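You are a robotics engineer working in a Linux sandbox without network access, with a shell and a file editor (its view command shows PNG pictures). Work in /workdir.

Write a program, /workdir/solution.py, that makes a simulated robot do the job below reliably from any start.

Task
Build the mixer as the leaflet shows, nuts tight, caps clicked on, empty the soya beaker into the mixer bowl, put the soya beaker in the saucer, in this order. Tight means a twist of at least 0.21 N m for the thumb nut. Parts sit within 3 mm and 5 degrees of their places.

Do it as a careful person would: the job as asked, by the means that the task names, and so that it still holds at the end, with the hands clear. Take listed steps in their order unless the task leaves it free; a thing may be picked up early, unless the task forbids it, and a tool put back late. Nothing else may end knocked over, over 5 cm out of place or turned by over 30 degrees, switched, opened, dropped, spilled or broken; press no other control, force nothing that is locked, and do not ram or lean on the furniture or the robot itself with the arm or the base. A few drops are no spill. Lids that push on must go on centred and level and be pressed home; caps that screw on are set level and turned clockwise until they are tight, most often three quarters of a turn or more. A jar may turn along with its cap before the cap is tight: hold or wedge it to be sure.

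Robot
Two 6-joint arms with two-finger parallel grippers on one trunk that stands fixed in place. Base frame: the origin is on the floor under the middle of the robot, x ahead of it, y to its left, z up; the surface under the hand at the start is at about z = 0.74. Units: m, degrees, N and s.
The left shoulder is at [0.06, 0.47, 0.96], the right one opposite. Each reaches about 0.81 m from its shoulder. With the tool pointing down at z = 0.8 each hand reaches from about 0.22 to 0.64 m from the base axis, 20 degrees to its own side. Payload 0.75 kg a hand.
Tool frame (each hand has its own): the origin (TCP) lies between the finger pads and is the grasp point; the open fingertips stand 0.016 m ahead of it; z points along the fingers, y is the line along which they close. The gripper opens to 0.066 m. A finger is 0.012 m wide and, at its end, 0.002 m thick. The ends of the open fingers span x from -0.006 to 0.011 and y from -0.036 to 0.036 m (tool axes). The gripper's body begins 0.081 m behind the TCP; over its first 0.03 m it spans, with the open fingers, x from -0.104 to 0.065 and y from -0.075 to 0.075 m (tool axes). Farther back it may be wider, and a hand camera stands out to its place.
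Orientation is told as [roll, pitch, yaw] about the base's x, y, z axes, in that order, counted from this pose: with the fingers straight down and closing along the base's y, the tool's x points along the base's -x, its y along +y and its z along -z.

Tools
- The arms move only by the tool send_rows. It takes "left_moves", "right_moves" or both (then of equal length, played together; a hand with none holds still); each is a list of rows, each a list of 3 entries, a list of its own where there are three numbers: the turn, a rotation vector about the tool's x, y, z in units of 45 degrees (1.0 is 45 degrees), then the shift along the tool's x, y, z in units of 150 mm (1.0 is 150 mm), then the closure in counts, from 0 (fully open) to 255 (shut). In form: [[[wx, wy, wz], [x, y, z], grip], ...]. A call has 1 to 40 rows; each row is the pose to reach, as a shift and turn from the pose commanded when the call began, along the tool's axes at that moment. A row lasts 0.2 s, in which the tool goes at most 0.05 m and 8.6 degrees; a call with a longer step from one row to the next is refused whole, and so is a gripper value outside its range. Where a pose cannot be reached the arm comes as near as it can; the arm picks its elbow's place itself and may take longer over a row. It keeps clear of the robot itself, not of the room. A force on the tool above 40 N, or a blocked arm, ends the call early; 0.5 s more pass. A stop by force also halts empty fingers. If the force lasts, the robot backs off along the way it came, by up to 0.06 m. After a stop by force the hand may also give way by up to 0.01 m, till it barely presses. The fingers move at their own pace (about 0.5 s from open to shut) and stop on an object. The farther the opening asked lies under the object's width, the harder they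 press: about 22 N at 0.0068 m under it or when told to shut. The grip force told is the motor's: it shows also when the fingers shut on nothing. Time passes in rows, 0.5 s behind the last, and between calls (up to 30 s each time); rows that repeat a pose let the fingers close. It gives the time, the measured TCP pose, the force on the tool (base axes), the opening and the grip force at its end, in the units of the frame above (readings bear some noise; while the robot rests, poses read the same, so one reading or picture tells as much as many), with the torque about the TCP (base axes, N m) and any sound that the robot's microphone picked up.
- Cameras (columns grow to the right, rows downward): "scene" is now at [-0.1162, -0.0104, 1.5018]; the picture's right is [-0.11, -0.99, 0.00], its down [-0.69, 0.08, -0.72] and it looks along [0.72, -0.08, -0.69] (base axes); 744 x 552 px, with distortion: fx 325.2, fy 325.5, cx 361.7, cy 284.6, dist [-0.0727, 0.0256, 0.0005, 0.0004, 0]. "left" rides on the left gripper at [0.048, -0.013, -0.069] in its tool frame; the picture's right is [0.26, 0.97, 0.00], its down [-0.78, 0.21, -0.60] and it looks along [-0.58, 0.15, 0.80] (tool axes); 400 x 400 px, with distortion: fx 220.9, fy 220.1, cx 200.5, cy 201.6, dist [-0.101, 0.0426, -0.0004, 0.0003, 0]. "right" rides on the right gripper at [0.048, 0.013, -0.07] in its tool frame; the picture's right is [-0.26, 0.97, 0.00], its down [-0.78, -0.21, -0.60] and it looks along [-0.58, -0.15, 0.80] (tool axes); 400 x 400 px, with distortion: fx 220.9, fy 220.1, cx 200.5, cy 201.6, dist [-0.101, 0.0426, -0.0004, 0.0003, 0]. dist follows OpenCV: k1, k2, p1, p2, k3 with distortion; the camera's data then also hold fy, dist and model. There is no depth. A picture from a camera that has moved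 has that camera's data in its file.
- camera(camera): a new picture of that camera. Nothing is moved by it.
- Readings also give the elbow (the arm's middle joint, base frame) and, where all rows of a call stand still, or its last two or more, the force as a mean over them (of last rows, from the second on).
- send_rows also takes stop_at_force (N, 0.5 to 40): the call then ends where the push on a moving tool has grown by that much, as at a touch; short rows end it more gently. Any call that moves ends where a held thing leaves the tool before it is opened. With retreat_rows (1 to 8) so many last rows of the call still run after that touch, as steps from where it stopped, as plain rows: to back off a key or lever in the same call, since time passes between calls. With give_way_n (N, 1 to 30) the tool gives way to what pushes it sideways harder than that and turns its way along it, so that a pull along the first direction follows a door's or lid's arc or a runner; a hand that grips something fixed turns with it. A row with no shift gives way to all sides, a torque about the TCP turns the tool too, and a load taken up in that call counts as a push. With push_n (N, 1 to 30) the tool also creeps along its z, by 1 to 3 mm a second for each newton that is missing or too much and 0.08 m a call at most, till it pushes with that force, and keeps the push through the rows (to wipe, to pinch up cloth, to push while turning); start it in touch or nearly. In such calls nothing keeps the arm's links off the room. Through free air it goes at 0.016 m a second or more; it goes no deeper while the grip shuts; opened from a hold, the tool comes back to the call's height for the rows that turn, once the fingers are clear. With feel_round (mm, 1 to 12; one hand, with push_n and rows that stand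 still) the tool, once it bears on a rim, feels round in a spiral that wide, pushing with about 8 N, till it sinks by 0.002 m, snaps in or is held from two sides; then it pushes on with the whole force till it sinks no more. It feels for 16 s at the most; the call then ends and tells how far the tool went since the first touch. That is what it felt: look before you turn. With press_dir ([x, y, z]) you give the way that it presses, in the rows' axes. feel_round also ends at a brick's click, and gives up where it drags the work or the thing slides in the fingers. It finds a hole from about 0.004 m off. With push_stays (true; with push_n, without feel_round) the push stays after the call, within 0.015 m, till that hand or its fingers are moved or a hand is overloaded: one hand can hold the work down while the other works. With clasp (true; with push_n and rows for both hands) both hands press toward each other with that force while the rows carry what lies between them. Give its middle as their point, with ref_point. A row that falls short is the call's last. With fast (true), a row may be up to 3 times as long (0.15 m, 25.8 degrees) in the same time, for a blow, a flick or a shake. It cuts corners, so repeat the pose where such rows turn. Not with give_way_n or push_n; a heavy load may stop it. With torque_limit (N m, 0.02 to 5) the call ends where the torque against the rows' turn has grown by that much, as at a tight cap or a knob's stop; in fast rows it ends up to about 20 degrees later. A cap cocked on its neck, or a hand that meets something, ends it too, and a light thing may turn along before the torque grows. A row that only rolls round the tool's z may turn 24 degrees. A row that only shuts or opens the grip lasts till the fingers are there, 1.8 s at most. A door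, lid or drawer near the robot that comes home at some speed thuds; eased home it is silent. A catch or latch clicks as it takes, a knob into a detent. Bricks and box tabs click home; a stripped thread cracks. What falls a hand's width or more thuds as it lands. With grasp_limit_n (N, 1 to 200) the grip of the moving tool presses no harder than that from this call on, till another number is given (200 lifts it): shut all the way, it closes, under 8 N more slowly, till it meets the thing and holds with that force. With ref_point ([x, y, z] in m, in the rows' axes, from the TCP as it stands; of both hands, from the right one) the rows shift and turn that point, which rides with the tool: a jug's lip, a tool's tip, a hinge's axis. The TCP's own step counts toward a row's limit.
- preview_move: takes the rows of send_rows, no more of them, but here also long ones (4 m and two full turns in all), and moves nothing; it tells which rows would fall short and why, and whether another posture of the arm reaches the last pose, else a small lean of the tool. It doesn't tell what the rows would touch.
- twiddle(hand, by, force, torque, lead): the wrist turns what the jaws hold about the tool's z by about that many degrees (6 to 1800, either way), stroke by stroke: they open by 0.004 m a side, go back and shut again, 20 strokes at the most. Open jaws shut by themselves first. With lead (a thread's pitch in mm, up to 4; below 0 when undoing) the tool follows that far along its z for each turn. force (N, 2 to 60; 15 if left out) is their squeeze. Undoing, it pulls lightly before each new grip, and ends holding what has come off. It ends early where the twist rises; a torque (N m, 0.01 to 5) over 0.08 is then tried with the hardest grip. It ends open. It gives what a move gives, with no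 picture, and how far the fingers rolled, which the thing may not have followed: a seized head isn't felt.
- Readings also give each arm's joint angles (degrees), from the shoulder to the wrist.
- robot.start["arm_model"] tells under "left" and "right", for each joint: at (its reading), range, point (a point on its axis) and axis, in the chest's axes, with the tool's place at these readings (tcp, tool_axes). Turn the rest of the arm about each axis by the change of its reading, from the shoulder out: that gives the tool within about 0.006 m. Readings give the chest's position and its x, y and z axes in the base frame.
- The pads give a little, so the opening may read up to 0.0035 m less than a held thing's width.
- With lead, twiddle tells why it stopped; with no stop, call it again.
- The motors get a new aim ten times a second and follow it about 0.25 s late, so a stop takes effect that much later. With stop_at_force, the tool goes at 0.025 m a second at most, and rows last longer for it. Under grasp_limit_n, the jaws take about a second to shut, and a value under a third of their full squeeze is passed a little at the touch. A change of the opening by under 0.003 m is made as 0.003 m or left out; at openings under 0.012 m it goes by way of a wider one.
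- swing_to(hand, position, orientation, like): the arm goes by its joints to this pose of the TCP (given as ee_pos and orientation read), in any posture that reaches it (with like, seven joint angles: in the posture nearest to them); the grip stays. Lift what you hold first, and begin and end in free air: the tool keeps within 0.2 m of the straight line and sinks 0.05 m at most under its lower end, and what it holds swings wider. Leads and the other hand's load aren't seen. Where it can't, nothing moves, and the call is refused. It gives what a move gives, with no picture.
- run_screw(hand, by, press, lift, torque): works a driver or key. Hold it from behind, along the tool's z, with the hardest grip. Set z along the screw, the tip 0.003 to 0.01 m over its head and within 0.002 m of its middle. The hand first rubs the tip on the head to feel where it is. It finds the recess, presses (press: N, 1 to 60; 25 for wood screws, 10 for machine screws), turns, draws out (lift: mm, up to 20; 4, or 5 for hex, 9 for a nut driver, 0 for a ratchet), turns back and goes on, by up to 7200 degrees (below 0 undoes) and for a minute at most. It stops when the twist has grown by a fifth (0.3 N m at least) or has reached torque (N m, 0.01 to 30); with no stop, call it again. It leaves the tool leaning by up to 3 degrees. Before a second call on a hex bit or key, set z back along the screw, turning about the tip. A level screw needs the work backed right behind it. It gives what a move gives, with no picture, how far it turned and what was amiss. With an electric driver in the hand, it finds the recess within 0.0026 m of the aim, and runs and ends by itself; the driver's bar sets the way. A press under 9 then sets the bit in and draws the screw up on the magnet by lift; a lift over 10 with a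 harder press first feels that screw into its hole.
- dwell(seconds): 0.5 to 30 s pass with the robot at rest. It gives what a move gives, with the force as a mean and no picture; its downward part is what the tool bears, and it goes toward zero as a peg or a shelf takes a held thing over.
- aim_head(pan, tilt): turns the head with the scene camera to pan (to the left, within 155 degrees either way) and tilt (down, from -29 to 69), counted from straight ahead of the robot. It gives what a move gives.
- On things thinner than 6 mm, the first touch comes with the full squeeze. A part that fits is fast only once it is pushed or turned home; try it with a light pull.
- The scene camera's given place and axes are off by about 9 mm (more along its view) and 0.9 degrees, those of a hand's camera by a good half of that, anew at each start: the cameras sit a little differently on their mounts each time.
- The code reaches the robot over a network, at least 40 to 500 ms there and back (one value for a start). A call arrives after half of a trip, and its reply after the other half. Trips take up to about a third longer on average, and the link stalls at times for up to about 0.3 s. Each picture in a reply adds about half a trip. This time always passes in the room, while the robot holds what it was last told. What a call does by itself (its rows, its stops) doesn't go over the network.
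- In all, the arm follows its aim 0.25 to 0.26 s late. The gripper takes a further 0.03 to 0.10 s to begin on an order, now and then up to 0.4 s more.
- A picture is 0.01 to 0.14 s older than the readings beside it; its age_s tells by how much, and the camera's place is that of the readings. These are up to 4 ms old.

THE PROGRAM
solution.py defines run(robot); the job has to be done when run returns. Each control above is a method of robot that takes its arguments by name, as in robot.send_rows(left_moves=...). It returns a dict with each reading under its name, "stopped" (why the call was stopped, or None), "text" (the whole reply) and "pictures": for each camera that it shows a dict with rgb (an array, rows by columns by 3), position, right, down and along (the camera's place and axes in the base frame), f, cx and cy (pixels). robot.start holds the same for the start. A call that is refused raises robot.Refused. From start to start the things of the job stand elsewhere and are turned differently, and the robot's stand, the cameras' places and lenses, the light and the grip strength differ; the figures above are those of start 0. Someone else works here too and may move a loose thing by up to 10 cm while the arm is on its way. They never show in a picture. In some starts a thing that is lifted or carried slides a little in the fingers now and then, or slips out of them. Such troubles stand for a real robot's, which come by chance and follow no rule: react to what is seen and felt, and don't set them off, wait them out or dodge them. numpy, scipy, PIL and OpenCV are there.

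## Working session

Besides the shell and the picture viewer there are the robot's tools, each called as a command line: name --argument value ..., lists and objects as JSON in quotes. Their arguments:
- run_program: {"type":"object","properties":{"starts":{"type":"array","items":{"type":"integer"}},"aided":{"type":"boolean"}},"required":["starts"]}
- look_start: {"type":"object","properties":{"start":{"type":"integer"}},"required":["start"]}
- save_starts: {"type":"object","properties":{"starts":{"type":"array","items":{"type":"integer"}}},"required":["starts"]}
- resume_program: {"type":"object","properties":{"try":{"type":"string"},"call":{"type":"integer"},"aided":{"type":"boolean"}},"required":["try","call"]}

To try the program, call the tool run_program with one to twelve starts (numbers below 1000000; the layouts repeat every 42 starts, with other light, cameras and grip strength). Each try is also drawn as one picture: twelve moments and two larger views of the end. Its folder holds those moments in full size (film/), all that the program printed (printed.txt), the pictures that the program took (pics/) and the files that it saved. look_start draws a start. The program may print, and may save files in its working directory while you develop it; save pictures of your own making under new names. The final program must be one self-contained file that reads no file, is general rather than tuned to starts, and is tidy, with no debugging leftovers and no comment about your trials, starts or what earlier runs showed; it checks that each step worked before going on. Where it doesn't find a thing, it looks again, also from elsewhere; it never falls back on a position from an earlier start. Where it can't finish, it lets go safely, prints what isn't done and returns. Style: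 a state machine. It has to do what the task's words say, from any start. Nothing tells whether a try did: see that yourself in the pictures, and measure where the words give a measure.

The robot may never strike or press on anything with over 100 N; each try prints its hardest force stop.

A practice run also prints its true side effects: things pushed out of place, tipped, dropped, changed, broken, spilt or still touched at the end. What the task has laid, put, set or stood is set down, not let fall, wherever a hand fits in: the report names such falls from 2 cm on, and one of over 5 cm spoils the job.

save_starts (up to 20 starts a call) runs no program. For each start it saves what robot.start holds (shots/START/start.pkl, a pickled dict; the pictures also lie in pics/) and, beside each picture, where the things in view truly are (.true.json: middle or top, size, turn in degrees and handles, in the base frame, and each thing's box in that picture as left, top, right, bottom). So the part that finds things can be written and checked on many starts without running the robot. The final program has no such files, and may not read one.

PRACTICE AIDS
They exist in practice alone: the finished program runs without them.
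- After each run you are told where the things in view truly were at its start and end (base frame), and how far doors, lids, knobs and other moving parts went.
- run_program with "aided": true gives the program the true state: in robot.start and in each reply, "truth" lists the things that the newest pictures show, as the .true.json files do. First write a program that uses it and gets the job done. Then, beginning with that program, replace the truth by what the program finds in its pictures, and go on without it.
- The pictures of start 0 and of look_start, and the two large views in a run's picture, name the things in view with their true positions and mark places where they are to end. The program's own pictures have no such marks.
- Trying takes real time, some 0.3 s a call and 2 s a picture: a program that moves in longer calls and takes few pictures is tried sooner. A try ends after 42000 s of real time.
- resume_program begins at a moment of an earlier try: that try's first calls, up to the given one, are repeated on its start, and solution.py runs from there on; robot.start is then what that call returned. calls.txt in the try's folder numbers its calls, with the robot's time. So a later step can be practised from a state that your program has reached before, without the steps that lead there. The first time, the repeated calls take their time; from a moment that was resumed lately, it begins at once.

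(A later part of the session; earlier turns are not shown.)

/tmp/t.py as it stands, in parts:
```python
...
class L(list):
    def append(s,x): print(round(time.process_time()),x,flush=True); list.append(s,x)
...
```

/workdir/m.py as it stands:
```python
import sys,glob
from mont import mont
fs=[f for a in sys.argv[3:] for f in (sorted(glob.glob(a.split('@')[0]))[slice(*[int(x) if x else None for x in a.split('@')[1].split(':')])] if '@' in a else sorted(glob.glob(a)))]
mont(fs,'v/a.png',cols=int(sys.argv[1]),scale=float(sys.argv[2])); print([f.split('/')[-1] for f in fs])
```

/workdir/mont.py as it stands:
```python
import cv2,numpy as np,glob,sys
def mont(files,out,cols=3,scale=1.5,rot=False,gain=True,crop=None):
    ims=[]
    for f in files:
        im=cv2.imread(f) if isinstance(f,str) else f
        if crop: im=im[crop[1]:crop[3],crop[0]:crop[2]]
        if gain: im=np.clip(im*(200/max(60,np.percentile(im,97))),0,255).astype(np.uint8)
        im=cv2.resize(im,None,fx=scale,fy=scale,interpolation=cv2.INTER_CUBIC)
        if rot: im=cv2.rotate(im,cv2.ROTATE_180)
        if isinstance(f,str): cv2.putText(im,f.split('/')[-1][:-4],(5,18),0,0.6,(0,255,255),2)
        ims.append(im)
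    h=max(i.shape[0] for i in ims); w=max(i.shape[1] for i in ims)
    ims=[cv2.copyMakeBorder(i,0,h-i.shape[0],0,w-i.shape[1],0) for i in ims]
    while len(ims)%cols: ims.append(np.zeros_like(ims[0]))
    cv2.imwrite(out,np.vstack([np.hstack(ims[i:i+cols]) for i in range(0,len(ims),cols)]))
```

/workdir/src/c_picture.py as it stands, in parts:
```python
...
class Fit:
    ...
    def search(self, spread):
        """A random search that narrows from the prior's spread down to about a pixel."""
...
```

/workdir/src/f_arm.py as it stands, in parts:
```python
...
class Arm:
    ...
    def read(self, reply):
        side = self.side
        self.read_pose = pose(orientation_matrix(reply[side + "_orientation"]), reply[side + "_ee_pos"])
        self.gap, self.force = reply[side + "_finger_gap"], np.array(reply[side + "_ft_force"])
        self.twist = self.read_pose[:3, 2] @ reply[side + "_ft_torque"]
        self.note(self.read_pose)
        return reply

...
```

```bash
cd /workdir && S=2 python tr.py 054_start94 940 1093 crank crank_cap:crank | cut -c1-200; python m.py 3 0.65 runs/054_start94/look/{0964,0966,0968}.jpg runs/054_start89/look/{0695,0705,0707}.jpg
```

```text
943 | crank [-21.6 27.2 77.1] tilt[-0.3 0.6] yaw129 T[-22.0 28.0 76.0] t7 y129 | crank cap [203.4 -378.8 -136.0] tilt[31.9 47.6] yaw56 T[205.0 -378.0 -133.0] t90 y-124 BSBPC
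947 | crank [-21.0 27.0 73.4] tilt[-2.9 3.6] yaw130 T[-22.0 28.0 76.0] t7 y129 | crank cap [202.8 -378.5 -132.3] tilt[31.9 47.6] yaw56 T[205.0 -378.0 -133.0] t90 y-124 BSBPC
951 | crank [-21.0 27.0 73.4] tilt[-2.9 3.6] yaw130 T[-22.0 28.0 76.0] t7 y129 
956 | crank [-21.0 26.9 73.4] tilt[-2.9 3.6] yaw130 T[-22.0 28.0 76.0] t7 y129 | crank cap [202.3 -379.0 -132.4] tilt[-32.5 -47.2] yaw-35 T[205.0 -378.0 -133.0] t90 y-124 C
964 | crank [-21.5 26.8 74.2] tilt[-3.2 4.6] yaw129 T[-22.0 28.0 76.0] t7 y129 | crank cap* [-43.6 40.0 61.4] tilt[-2.1 0.5] yaw130 T[-43.0 39.0 59.0] t1 y155 BNSSCC
968 | crank [-21.0 26.3 74.3] tilt[-3.1 4.4] yaw130 T[-22.0 28.0 76.0] t7 y129 | crank cap* [-21.2 27.9 40.4] tilt[-0.3 -0.0] yaw130 T[-20.0 27.0 39.0] t1 y155 BNSSCC
984 | crank [-20.8 26.4 74.2] tilt[-3.5 4.3] yaw129 T[-22.0 29.0 75.0] t8 y128 | crank cap* [-19.5 27.3 35.2] tilt[-0.2 0.3] yaw130 T[-18.0 25.0 34.0] t1 y155 BNSSCC
1001 | crank [-19.9 26.7 73.6] tilt[-3.8 4.9] yaw128 T[-22.0 29.0 75.0] t8 y128 | crank cap* [-21.6 30.1 34.8] tilt[-0.7 0.2] yaw131 T[-19.0 28.0 33.0] t1 y156 BNSSCC
1022 | crank [-19.7 26.8 73.5] tilt[-4.2 4.9] yaw128 T[-21.0 29.0 75.0] t8 y127 | crank cap* [-22.7 29.9 36.9] tilt[-0.8 0.5] yaw130 T[-20.0 28.0 35.0] t1 y155 BNsSCC
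1040 | crank [-19.4 26.8 73.6] tilt[-4.2 5.1] yaw128 T[-21.0 29.0 75.0] t8 y127 | crank cap* [-17.4 28.4 35.1] tilt[-0.6 0.1] yaw130 T[-15.0 27.0 32.0] t2 y155 BNSSCC
1059 | crank [-18.9 27.0 73.3] tilt[-4.4 5.2] yaw127 T[-21.0 29.0 75.0] t8 y126 | crank cap* [-21.0 32.9 36.8] tilt[-1.1 0.4] yaw130 T[-18.0 31.0 34.0] t1 y155 BNsSCC
1074 | crank [-18.8 27.1 73.5] tilt[-4.5 5.5] yaw126 T[-21.0 29.0 75.0] t8 y126 | crank cap* [-22.5 30.3 36.3] tilt[-0.2 0.3] yaw131 T[-19.0 29.0 33.0] t2 y155 BNSSCC
1093 | crank [-18.8 27.2 73.5] tilt[-4.6 5.6] yaw126 T[-21.0 29.0 75.0] t8 y126 | crank cap* [-19.7 26.1 39.0] tilt[-1.3 -0.0] yaw131 T[-17.0 25.0 36.0] t2 y156 BNSSCC
['0964.jpg', '0966.jpg', '0968.jpg', '0695.jpg', '0705.jpg']
```

```bash
cd /workdir && S=3 python tr.py 054_start85 890 1120 crank crank_cap:crank shaft_cap:paddle | sed 's/yaw[-0-9]*//g; s/ y[-0-9]*//g' | cut -c1-230; grep "==" runs/054_start85/dev.log | tail -14 | cut -c1-60;  S=4 python tr.py 051_start76 1140 1407 crank | sed 's/yaw[-0-9]*//g; s/ y[-0-9]*//g' | cut -c1-230
```

```text
890 | crank [-110.9 -461.4 -52.4] tilt[0.0 0.0]  T[-117.0 -457.0 -51.0] t0 | crank cap [128.1 170.0 -6.3] tilt[54.5 17.6]  T[130.0 167.0 -6.0] t90 | shaft cap [111.9 -324.3 -76.7] tilt[-0.0 -0.0]  T[107.0 -324.0 -77.0] t0 BC
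900 | crank* [81.5 -429.5 -13.1] tilt[-0.3 -0.8]  T[76.0 -428.0 -11.0] t1 | crank cap [-64.2 138.1 -45.6] tilt[54.5 17.6]  T[-63.0 138.0 -46.0] t90 | shaft cap [111.9 -324.2 -76.7] tilt[-0.0 0.0]  T[107.0 -324.0 -77.0] t0 S
913 | crank [77.8 -431.7 -52.4] tilt[0.0 -0.0]  T[72.0 -430.0 -51.0] t0 | crank cap [-60.5 140.4 -6.2] tilt[54.5 17.6]  T[-59.0 140.0 -6.0] t90 | shaft cap [112.0 -324.1 -76.7] tilt[-0.0 0.0]  T[107.0 -324.0 -77.0] t0 C
922 | crank* [-26.3 17.9 120.6] tilt[-0.0 -0.5]  T[-26.0 20.0 122.0] t1 | crank cap [43.5 -309.2 -179.3] tilt[54.5 17.6]  T[39.0 -310.0 -179.0] t90 | shaft cap [111.9 -324.1 -76.7] tilt[-0.0 0.0]  T[107.0 -324.0 -77.0] t0 sBBBPC
935 | crank [-29.5 18.0 74.5] tilt[-2.8 2.1]  T[-30.0 20.0 75.0] t7 | crank cap [46.8 -309.3 -133.2] tilt[54.5 17.6]  T[43.0 -310.0 -132.0] t90 | shaft cap [112.8 -323.7 -76.4] tilt[-0.0 0.0]  T[108.0 -325.0 -77.0] t0 BSBPC
942 | crank [-30.1 17.7 74.3] tilt[-4.7 1.8]  T[-30.0 20.0 75.0] t7 | crank cap [47.2 -309.1 -133.0] tilt[54.5 17.7]  T[43.0 -310.0 -132.0] t90 | shaft cap [113.5 -323.5 -77.8] tilt[-0.0 0.0]  T[108.0 -325.0 -77.0] t0 SBC
951 | crank [-29.7 18.6 73.5] tilt[-5.1 2.4]  T[-30.0 20.0 75.0] t7 | crank cap* [-58.2 25.0 58.3] tilt[-0.3 -0.3]  T[-56.0 25.0 58.0] t1 | shaft cap [113.4 -323.7 -77.6] tilt[-0.0 0.0]  T[108.0 -325.0 -77.0] t0 NBSCC
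960 | crank [-29.8 18.6 73.4] tilt[-5.7 2.4]  T[-30.0 20.0 75.0] t8 | crank cap* [-31.9 22.5 33.5] tilt[2.2 -0.2]  T[-30.0 22.0 33.0] t3 | shaft cap [113.4 -323.6 -77.7] tilt[-0.0 0.0]  T[108.0 -324.0 -77.0] t0 BNBCC
977 | crank [-29.6 19.9 74.0] tilt[-7.0 2.9]  T[-29.0 22.0 75.0] t8 | crank cap [-32.1 20.4 9.1] tilt[-7.6 3.1]  T[-31.0 20.0 10.0] t8 | shaft cap [113.5 -323.7 -77.8] tilt[-0.0 0.0]  T[108.0 -325.0 -77.0] t0 BSPCC
995 | crank [-29.1 19.8 73.9] tilt[-6.9 2.8]  T[-29.0 21.0 75.0] t8 | crank cap [-32.4 20.4 10.0] tilt[-7.7 2.9]  T[-31.0 21.0 9.0] t8 | shaft cap [113.4 -323.6 -77.7] tilt[-0.0 0.0]  T[108.0 -325.0 -77.0] t0 S
1009 | crank [-29.4 19.8 74.1] tilt[-6.8 2.9]  T[-29.0 21.0 75.0] t8 | crank cap [-32.2 20.3 9.8] tilt[-7.7 3.0]  T[-31.0 21.0 9.0] t8 | shaft cap* [17.5 -14.5 101.4] tilt[-0.8 -1.1]  T[16.0 -15.0 103.0] t2 CSBBPS
1022 | crank [-29.6 19.1 72.6] tilt[-6.8 4.0]  T[-29.0 21.0 75.0] t8 | crank cap [-32.3 20.2 9.7] tilt[-7.7 3.7]  T[-31.0 21.0 9.0] t8 | shaft cap [-1.3 0.2 65.4] tilt[-1.5 0.5]  T[-2.0 1.0 66.0] t6 CBsPS
1030 | crank [-29.7 19.5 73.5] tilt[-6.4 4.6]  T[-29.0 21.0 75.0] t8 | crank cap [-32.2 20.3 9.6] tilt[-7.5 4.1]  T[-31.0 21.0 9.0] t8 | shaft cap [-1.5 0.4 66.1] tilt[-1.9 1.1]  T[-2.0 1.0 66.0] t6 CBSPS
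1047 | crank [-29.3 19.3 74.3] tilt[-6.3 4.4]  T[-27.0 20.0 77.0] t2 | crank cap [-32.6 19.7 9.8] tilt[-7.4 3.9]  T[-30.0 19.0 13.0] t2 | shaft cap [0.1 1.1 67.6] tilt[-1.9 1.2]  T[0.0 1.0 64.0] t0 SSB
1076 | crank [-29.7 18.8 74.2] tilt[-6.3 4.3]  T[-27.0 20.0 77.0] t2 | crank cap [-32.9 19.1 9.8] tilt[-7.4 3.8]  T[-30.0 19.0 13.0] t2 | shaft cap [0.2 1.0 66.9] tilt[-1.8 1.2]  T[0.0 1.0 64.0] t1 SB
1089 | crank [-27.5 19.7 74.5] tilt[-3.5 1.7]  T[-27.0 20.0 77.0] t2 | crank cap [-31.0 20.8 12.3] tilt[-4.7 1.2]  T[-30.0 19.0 13.0] t2 | shaft cap [0.3 1.0 66.9] tilt[-1.8 1.2]  T[0.0 1.0 64.0] t1 SPC
1093 | crank [-27.9 19.0 75.3] tilt[-2.4 0.9]  T[-27.0 20.0 77.0] t2 | crank cap [-31.4 19.6 13.1] tilt[-3.5 0.5]  T[-30.0 19.0 13.0] t2 | shaft cap [0.2 1.0 66.9] tilt[-1.7 1.0]  T[0.0 1.0 64.0] t1 SBCBP
1098 | crank [-28.1 18.0 76.0] tilt[-1.3 0.4]  T[-27.0 20.0 77.0] t2 | crank cap [-31.5 18.5 13.5] tilt[-2.4 -0.0]  T[-30.0 19.0 13.0] t2 | shaft cap [0.2 1.0 66.9] tilt[-1.7 1.0]  T[0.0 1.0 64.0] t1 BSS
1102 | crank [-28.3 18.0 76.1] tilt[-1.3 0.4]  T[-27.0 20.0 77.0] t2 | crank cap [-31.5 18.5 13.5] tilt[-2.4 -0.0]  T[-30.0 19.0 13.0] t2 | shaft cap [0.3 1.0 66.6] tilt[-1.6 1.0]  T[0.0 1.0 64.0] t1 PBCSB
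1107 | crank [-28.1 18.2 76.1] tilt[-1.3 0.5]  T[-27.0 20.0 77.0] t2 | crank cap [-31.4 18.6 13.5] tilt[-2.5 0.1]  T[-30.0 19.0 13.0] t2 | shaft cap [0.3 1.0 66.6] tilt[-1.6 1.0]  T[0.0 1.0 64.0] t1 NSB
1111 | crank [-28.3 18.0 76.2] tilt[-1.3 0.6]  T[-27.0 20.0 77.0] t2 | crank cap [-31.4 18.6 13.5] tilt[-2.4 0.1]  T[-30.0 19.0 13.0] t2 | shaft cap [0.2 0.9 66.6] tilt[-1.7 1.0]  T[0.0 1.0 64.0] t1 BSBPC
1116 | crank [-28.2 18.1 76.1] tilt[-1.2 0.6]  T[-27.0 20.0 77.0] t2 | crank cap [-31.3 18.5 13.5] tilt[-2.2 0.2]  T[-30.0 19.0 13.0] t2 | shaft cap [0.3 0.9 66.6] tilt[-1.6 1.0]  T[0.0 1.0 64.0] t1 BPS
  918 == fit (fit the crank) t 1751
  935 == check_seat (fit the crank) t 1778
  939 == fetch (fit the crank cap) t 1785
  949 == fit (fit the crank cap) t 1802
  973 == check_seat (fit the crank cap) t 1849
  977 == press_cap (fit the crank cap) t 1857
  992 == fetch (fit the shaft cap) t 1881
 1007 == fit (fit the shaft cap) t 1906
 1022 == check_seat (fit the shaft cap) t 1930
 1026 == press_cap (fit the shaft cap) t 1939
 1041 == empty_beaker (empty the beaker) t 1964
 1074 == place_beaker (put the beaker in the saucer) t 2063
 1085 == inspect () t 2086
 1117 == finish () t 2139
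1140 | crank* [7.8 -5.2 127.7] tilt[0.8 -1.2]  T[8.0 -5.0 129.0] t3 BSBBPC
1158 | crank* [23.7 -23.3 77.0] tilt[-0.3 0.2]  T[24.0 -23.0 79.0] t1 BSBPC
1169 | crank [24.2 -24.8 72.1] tilt[2.8 -4.6]  T[24.0 -26.0 75.0] t8 C
1191 | crank [24.2 -24.8 72.1] tilt[2.8 -4.6]  T[24.0 -26.0 75.0] t8 BC
1202 | crank [24.2 -24.8 72.1] tilt[2.8 -4.6]  T[24.0 -26.0 75.0] t8 SC
1214 | crank [23.7 -25.8 74.5] tilt[3.9 -5.6]  T[24.0 -26.0 75.0] t8 BPNSCC
1254 | crank [27.3 -23.2 74.7] tilt[5.3 -5.4]  T[28.0 -23.0 75.0] t8 BPSCC
1274 | crank [27.7 -23.2 73.8] tilt[6.0 -5.4]  T[27.0 -23.0 75.0] t8 BSNCC
1286 | crank [27.7 -23.2 73.8] tilt[5.9 -5.4]  T[27.0 -23.0 75.0] t8 SSS
1298 | crank [26.5 -22.4 70.5] tilt[4.7 -8.8]  T[27.0 -23.0 75.0] t8 CsBBPS
1316 | crank [27.7 -24.4 71.8] tilt[4.1 -8.8]  T[28.0 -23.0 75.0] t8 CSBPS
1339 | crank [29.0 -24.0 72.1] tilt[4.0 -8.4]  T[25.0 -21.0 77.0] t2 SB
1374 | crank [26.7 -24.4 74.2] tilt[2.5 -6.8]  T[26.0 -21.0 77.0] t2 BS
1382 | crank [26.4 -22.0 74.3] tilt[0.8 -3.9]  T[26.0 -21.0 77.0] t2 BSCBP
1388 | crank [26.8 -21.7 73.9] tilt[1.2 -3.6]  T[26.0 -21.0 77.0] t2 PNBSS
1394 | crank [26.0 -22.0 74.6] tilt[1.1 -3.4]  T[26.0 -21.0 77.0] t2 SCPSN
1400 | crank [24.9 -22.4 75.2] tilt[1.0 -3.4]  T[26.0 -21.0 77.0] t2 BSCPC
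1406 | crank [25.2 -22.1 75.2] tilt[0.9 -3.2]  T[26.0 -21.0 77.0] t2 CBSPS
```

```bash
cd /workdir && python - <<'E'
import re,glob,collections
D=collections.defaultdict(list)
for f in sorted(glob.glob('runs/05[14]_*/dev.log')):
    L=open(f).read().splitlines(); name=None
    for i,l in enumerate(L):
        m=re.search(r'pick (.*) (left|right) cost \S+ lean (\d+) w (\d+)',l)
        if m: name=m[1]; lean=m[3]; w=m[4]
        m=re.search(r'gap (\S+) in hand \[(.*?)\]',l)
        if m:
            rest=[]
            for x in L[i+1:]:
                if ' pick ' in x or 'let go' in x or 'tighten' in x: break
                rest.append(x)
            D[name].append('%s/%s:%s%s'%(lean,m[1],','.join(m[2].split()),'SLIP' if any('slipped' in x for x in rest) else ''))
for n,v in D.items(): print(n,'  '.join(v))
E
python tr.py 054_start88 491 516 nut | cut -c1-150; grep -n "" runs/054_start88/calls.txt | sed -n '503,506p' | cut -c1-200
```

```text
bridge 0/41.3:-0.1,-0.1,-0.5  0/41.4:1.,0.1,0.7  0/41.4:-0.1,0.2,-0.9  0/41.3:0.6,0.5,-0.2  24/41.3:-0.6,0.,-0.6  0/41.0:-0.1,0.4,-0.8  12/41.2:-1.,0.2,-0.1  12/41.2:-1.3,0.4,0.  0/11.2:2.1,-0.2,-0.9  0/41.1:0.3,-0.4,-1.3  0/41.0:-0.3,-0.2,0.7  0/41.0:0.6,-0.1,0.6
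paddle 0/11.1:0.5,-0.3,-0.9  0/11.1:0.1,-1.,-1.1  30/10.9:-1.,-0.1,-1.1  0/11.0:0.1,-0.8,-0.9  0/10.8:1.1,-0.2,-1.7  15/10.9:-0.9,-1.9,0.6  0/11.0:-0.6,-1.4,-1.5
bowl 0/2.5:-4.8,-3.2,3.5  0/2.6:2.1,-1.4,3.6  0/2.4:-2.2,4.1,0.2  0/2.4:-0.8,0.,0.3  0/2.4:7.8,-1.,-5.1  0/2.7:-4.4,-2.6,6.
sleeve 0/19.0:-1.5,-1.3,-0.1  0/17.7:-1.,-0.2,0.5  15/19.0:-0.8,0.7,-0.9  0/19.0:0.1,1.1,-0.7  0/18.0:0.5,-0.4,0.1  0/17.8:1.3,1.5,-0.7  0/17.5:-0.3,0.9,-1.2  0/17.6:0.5,1.6,-0.4  0/17.6:0.5,0.6,-0.9  0/18.4:-0.5,-1.3,-0.3  0/17.7:1.7,-1.4,-0.2  0/17.7:-1.6,-1.1,0.2  0/18.2:-0.2,-0.8,-0.7
bush 15/28.8:0.8,0.,-0.3  0/28.5:0.7,0.5,0.8  0/27.4:-0.6,0.8,-0.9  0/28.1:-0.8,0.2,-0.2  15/28.0:-0.2,0.4,1.  0/27.9:1.5,-0.7,-1.1  15/26.5:-1.5,0.1,-0.5
nut 15/25.1:-0.5,0.1,1.  0/26.9:-1.3,-0.7,2.8  15/27.0:0.3,0.2,0.4  0/26.9:-3.2,-0.2,1.  15/26.2:0.2,0.1,0.7  0/25.0:-1.5,-0.5,2.4  0/24.8:-1.5,-0.4,1.1  0/26.4:-0.5,-0.5,2.6  0/24.8:-2.4,-0.3,1.6SLIP  0/26.8:-0.1,-0.1,3.1  0/26.4:-1.5,-0.2,1.7  0/24.8:-4.5,-1.,0.8  0/26.9:-2.2,-1.1,1.7  0/24.8:-2.4,-1.3,1.1SLIP  30/26.9:-0.7,-1.,1.1  15/25.3:-0.,-0.2,-0.1  0/27.0:-2.3,-0.7,1.3  0/25.0:-2.7,-0.6,1.1
crank 0/15.0:-0.5,-0.3,-0.  0/15.0:-0.2,0.2,0.3  15/6.7:-0.7,0.,-0.3  0/14.9:-0.9,0.1,-0.8  0/14.8:-0.6,0.2,-0.  0/15.2:-2.2,-0.1,-1.  15/6.7:-1.1,2.7,4.  0/23.2:-1.4,-0.1,0.9
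shaft cap 0/16.5:-0.6,-0.2,1.5  0/17.1:0.1,0.4,1.6  0/16.8:0.6,-0.1,0.6  0/16.8:-0.9,0.1,0.5  0/16.7:-0.7,-0.7,0.6
crank cap 38/37.3:-1.3,0.7,-2.9  38/20.5:-1.5,0.8,-0.2  38/21.1:0.7,0.5,-0.9  15/21.0:1.2,0.2,-0.7
beaker 61/54.4:0.,1.8,-0.2  61/54.0:0.5,0.9,-0.7
491 | nut [12.1 -181.8 -64.2] tilt[0.0 -0.0] yaw-30 T[13.0 -180.0 -61.0] t0 y96 SPBBB
494 | nut [12.0 -181.8 -64.2] tilt[0.0 0.0] yaw-30 T[13.0 -180.0 -61.0] t0 y96 CCN
497 | nut [10.2 -183.3 -64.3] tilt[0.0 0.0] yaw-30 T[13.0 -180.0 -61.0] t0 y96 CSN
503 | nut* [11.0 -185.0 -31.8] tilt[-0.6 2.7] yaw-31 T[13.0 -181.0 -27.0] t0 y96 CN
510 | nut [23.4 -490.6 -64.0] tilt[-0.0 0.0] yaw-45 T[30.0 -486.0 -61.0] t0 y-21 SBP
512 | nut [23.6 -490.5 -64.0] tilt[-0.0 0.0] yaw-45 T[30.0 -486.0 -61.0] t0 y-21 BSP
514 | nut [23.6 -490.3 -63.9] tilt[-0.0 0.0] yaw-45 T[30.0 -486.0 -61.0] t0 y-21 SSB
516 | nut [23.6 -490.4 -64.0] tilt[-0.0 0.0] yaw-45 T[30.0 -486.0 -61.0] t0 y-21 SBs
503:503 1088.5 s camera
504:504 1092.0 s send_rows
505:505 1093.0 s send_rows
506:506 1094.4 s send_rows
```

```bash
cd /workdir && ls runs/054_start88/look | awk -F. '$1>=491 && $1<=504' | tr '\n' ' '; ls runs/054_start89/look | awk -F. '$1>=632 && $1<=647 || $1>=64 && $1<=76' | tr '\n' ' '; python m.py 3 0.65 runs/054_start88/look/{0497,0503}.jpg runs/054_start89/look/{0646,0075}.jpg runs/054_start88/look/0531.jpg runs/054_start89/look/0705.jpg
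```

```text
0491.jpg 0494.jpg 0497.jpg 0503.jpg 0064.jpg 0067.jpg 0069.jpg 0075.jpg 0632.jpg 0635.jpg 0638.jpg 0646.jpg ['0497.jpg', '0503.jpg', '0646.jpg', '0075.jpg', '0531.jpg', '0705.jpg']
```

```bash
cd /workdir && wc -l src/*
```

```text
   117 src/a_geom.py
   176 src/b_shape.py
   237 src/c_picture.py
   186 src/d_parts.py
    86 src/e_estimator.py
   297 src/f_arm.py
   180 src/g_sight.py
   105 src/h_world.py
   184 src/h_x_find.py
   264 src/i_hand.py
   281 src/j_carry.py
   236 src/k_seat.py
   176 src/l_walk.py
    94 src/m_pour.py
   427 src/z_job.py
  3046 total
```

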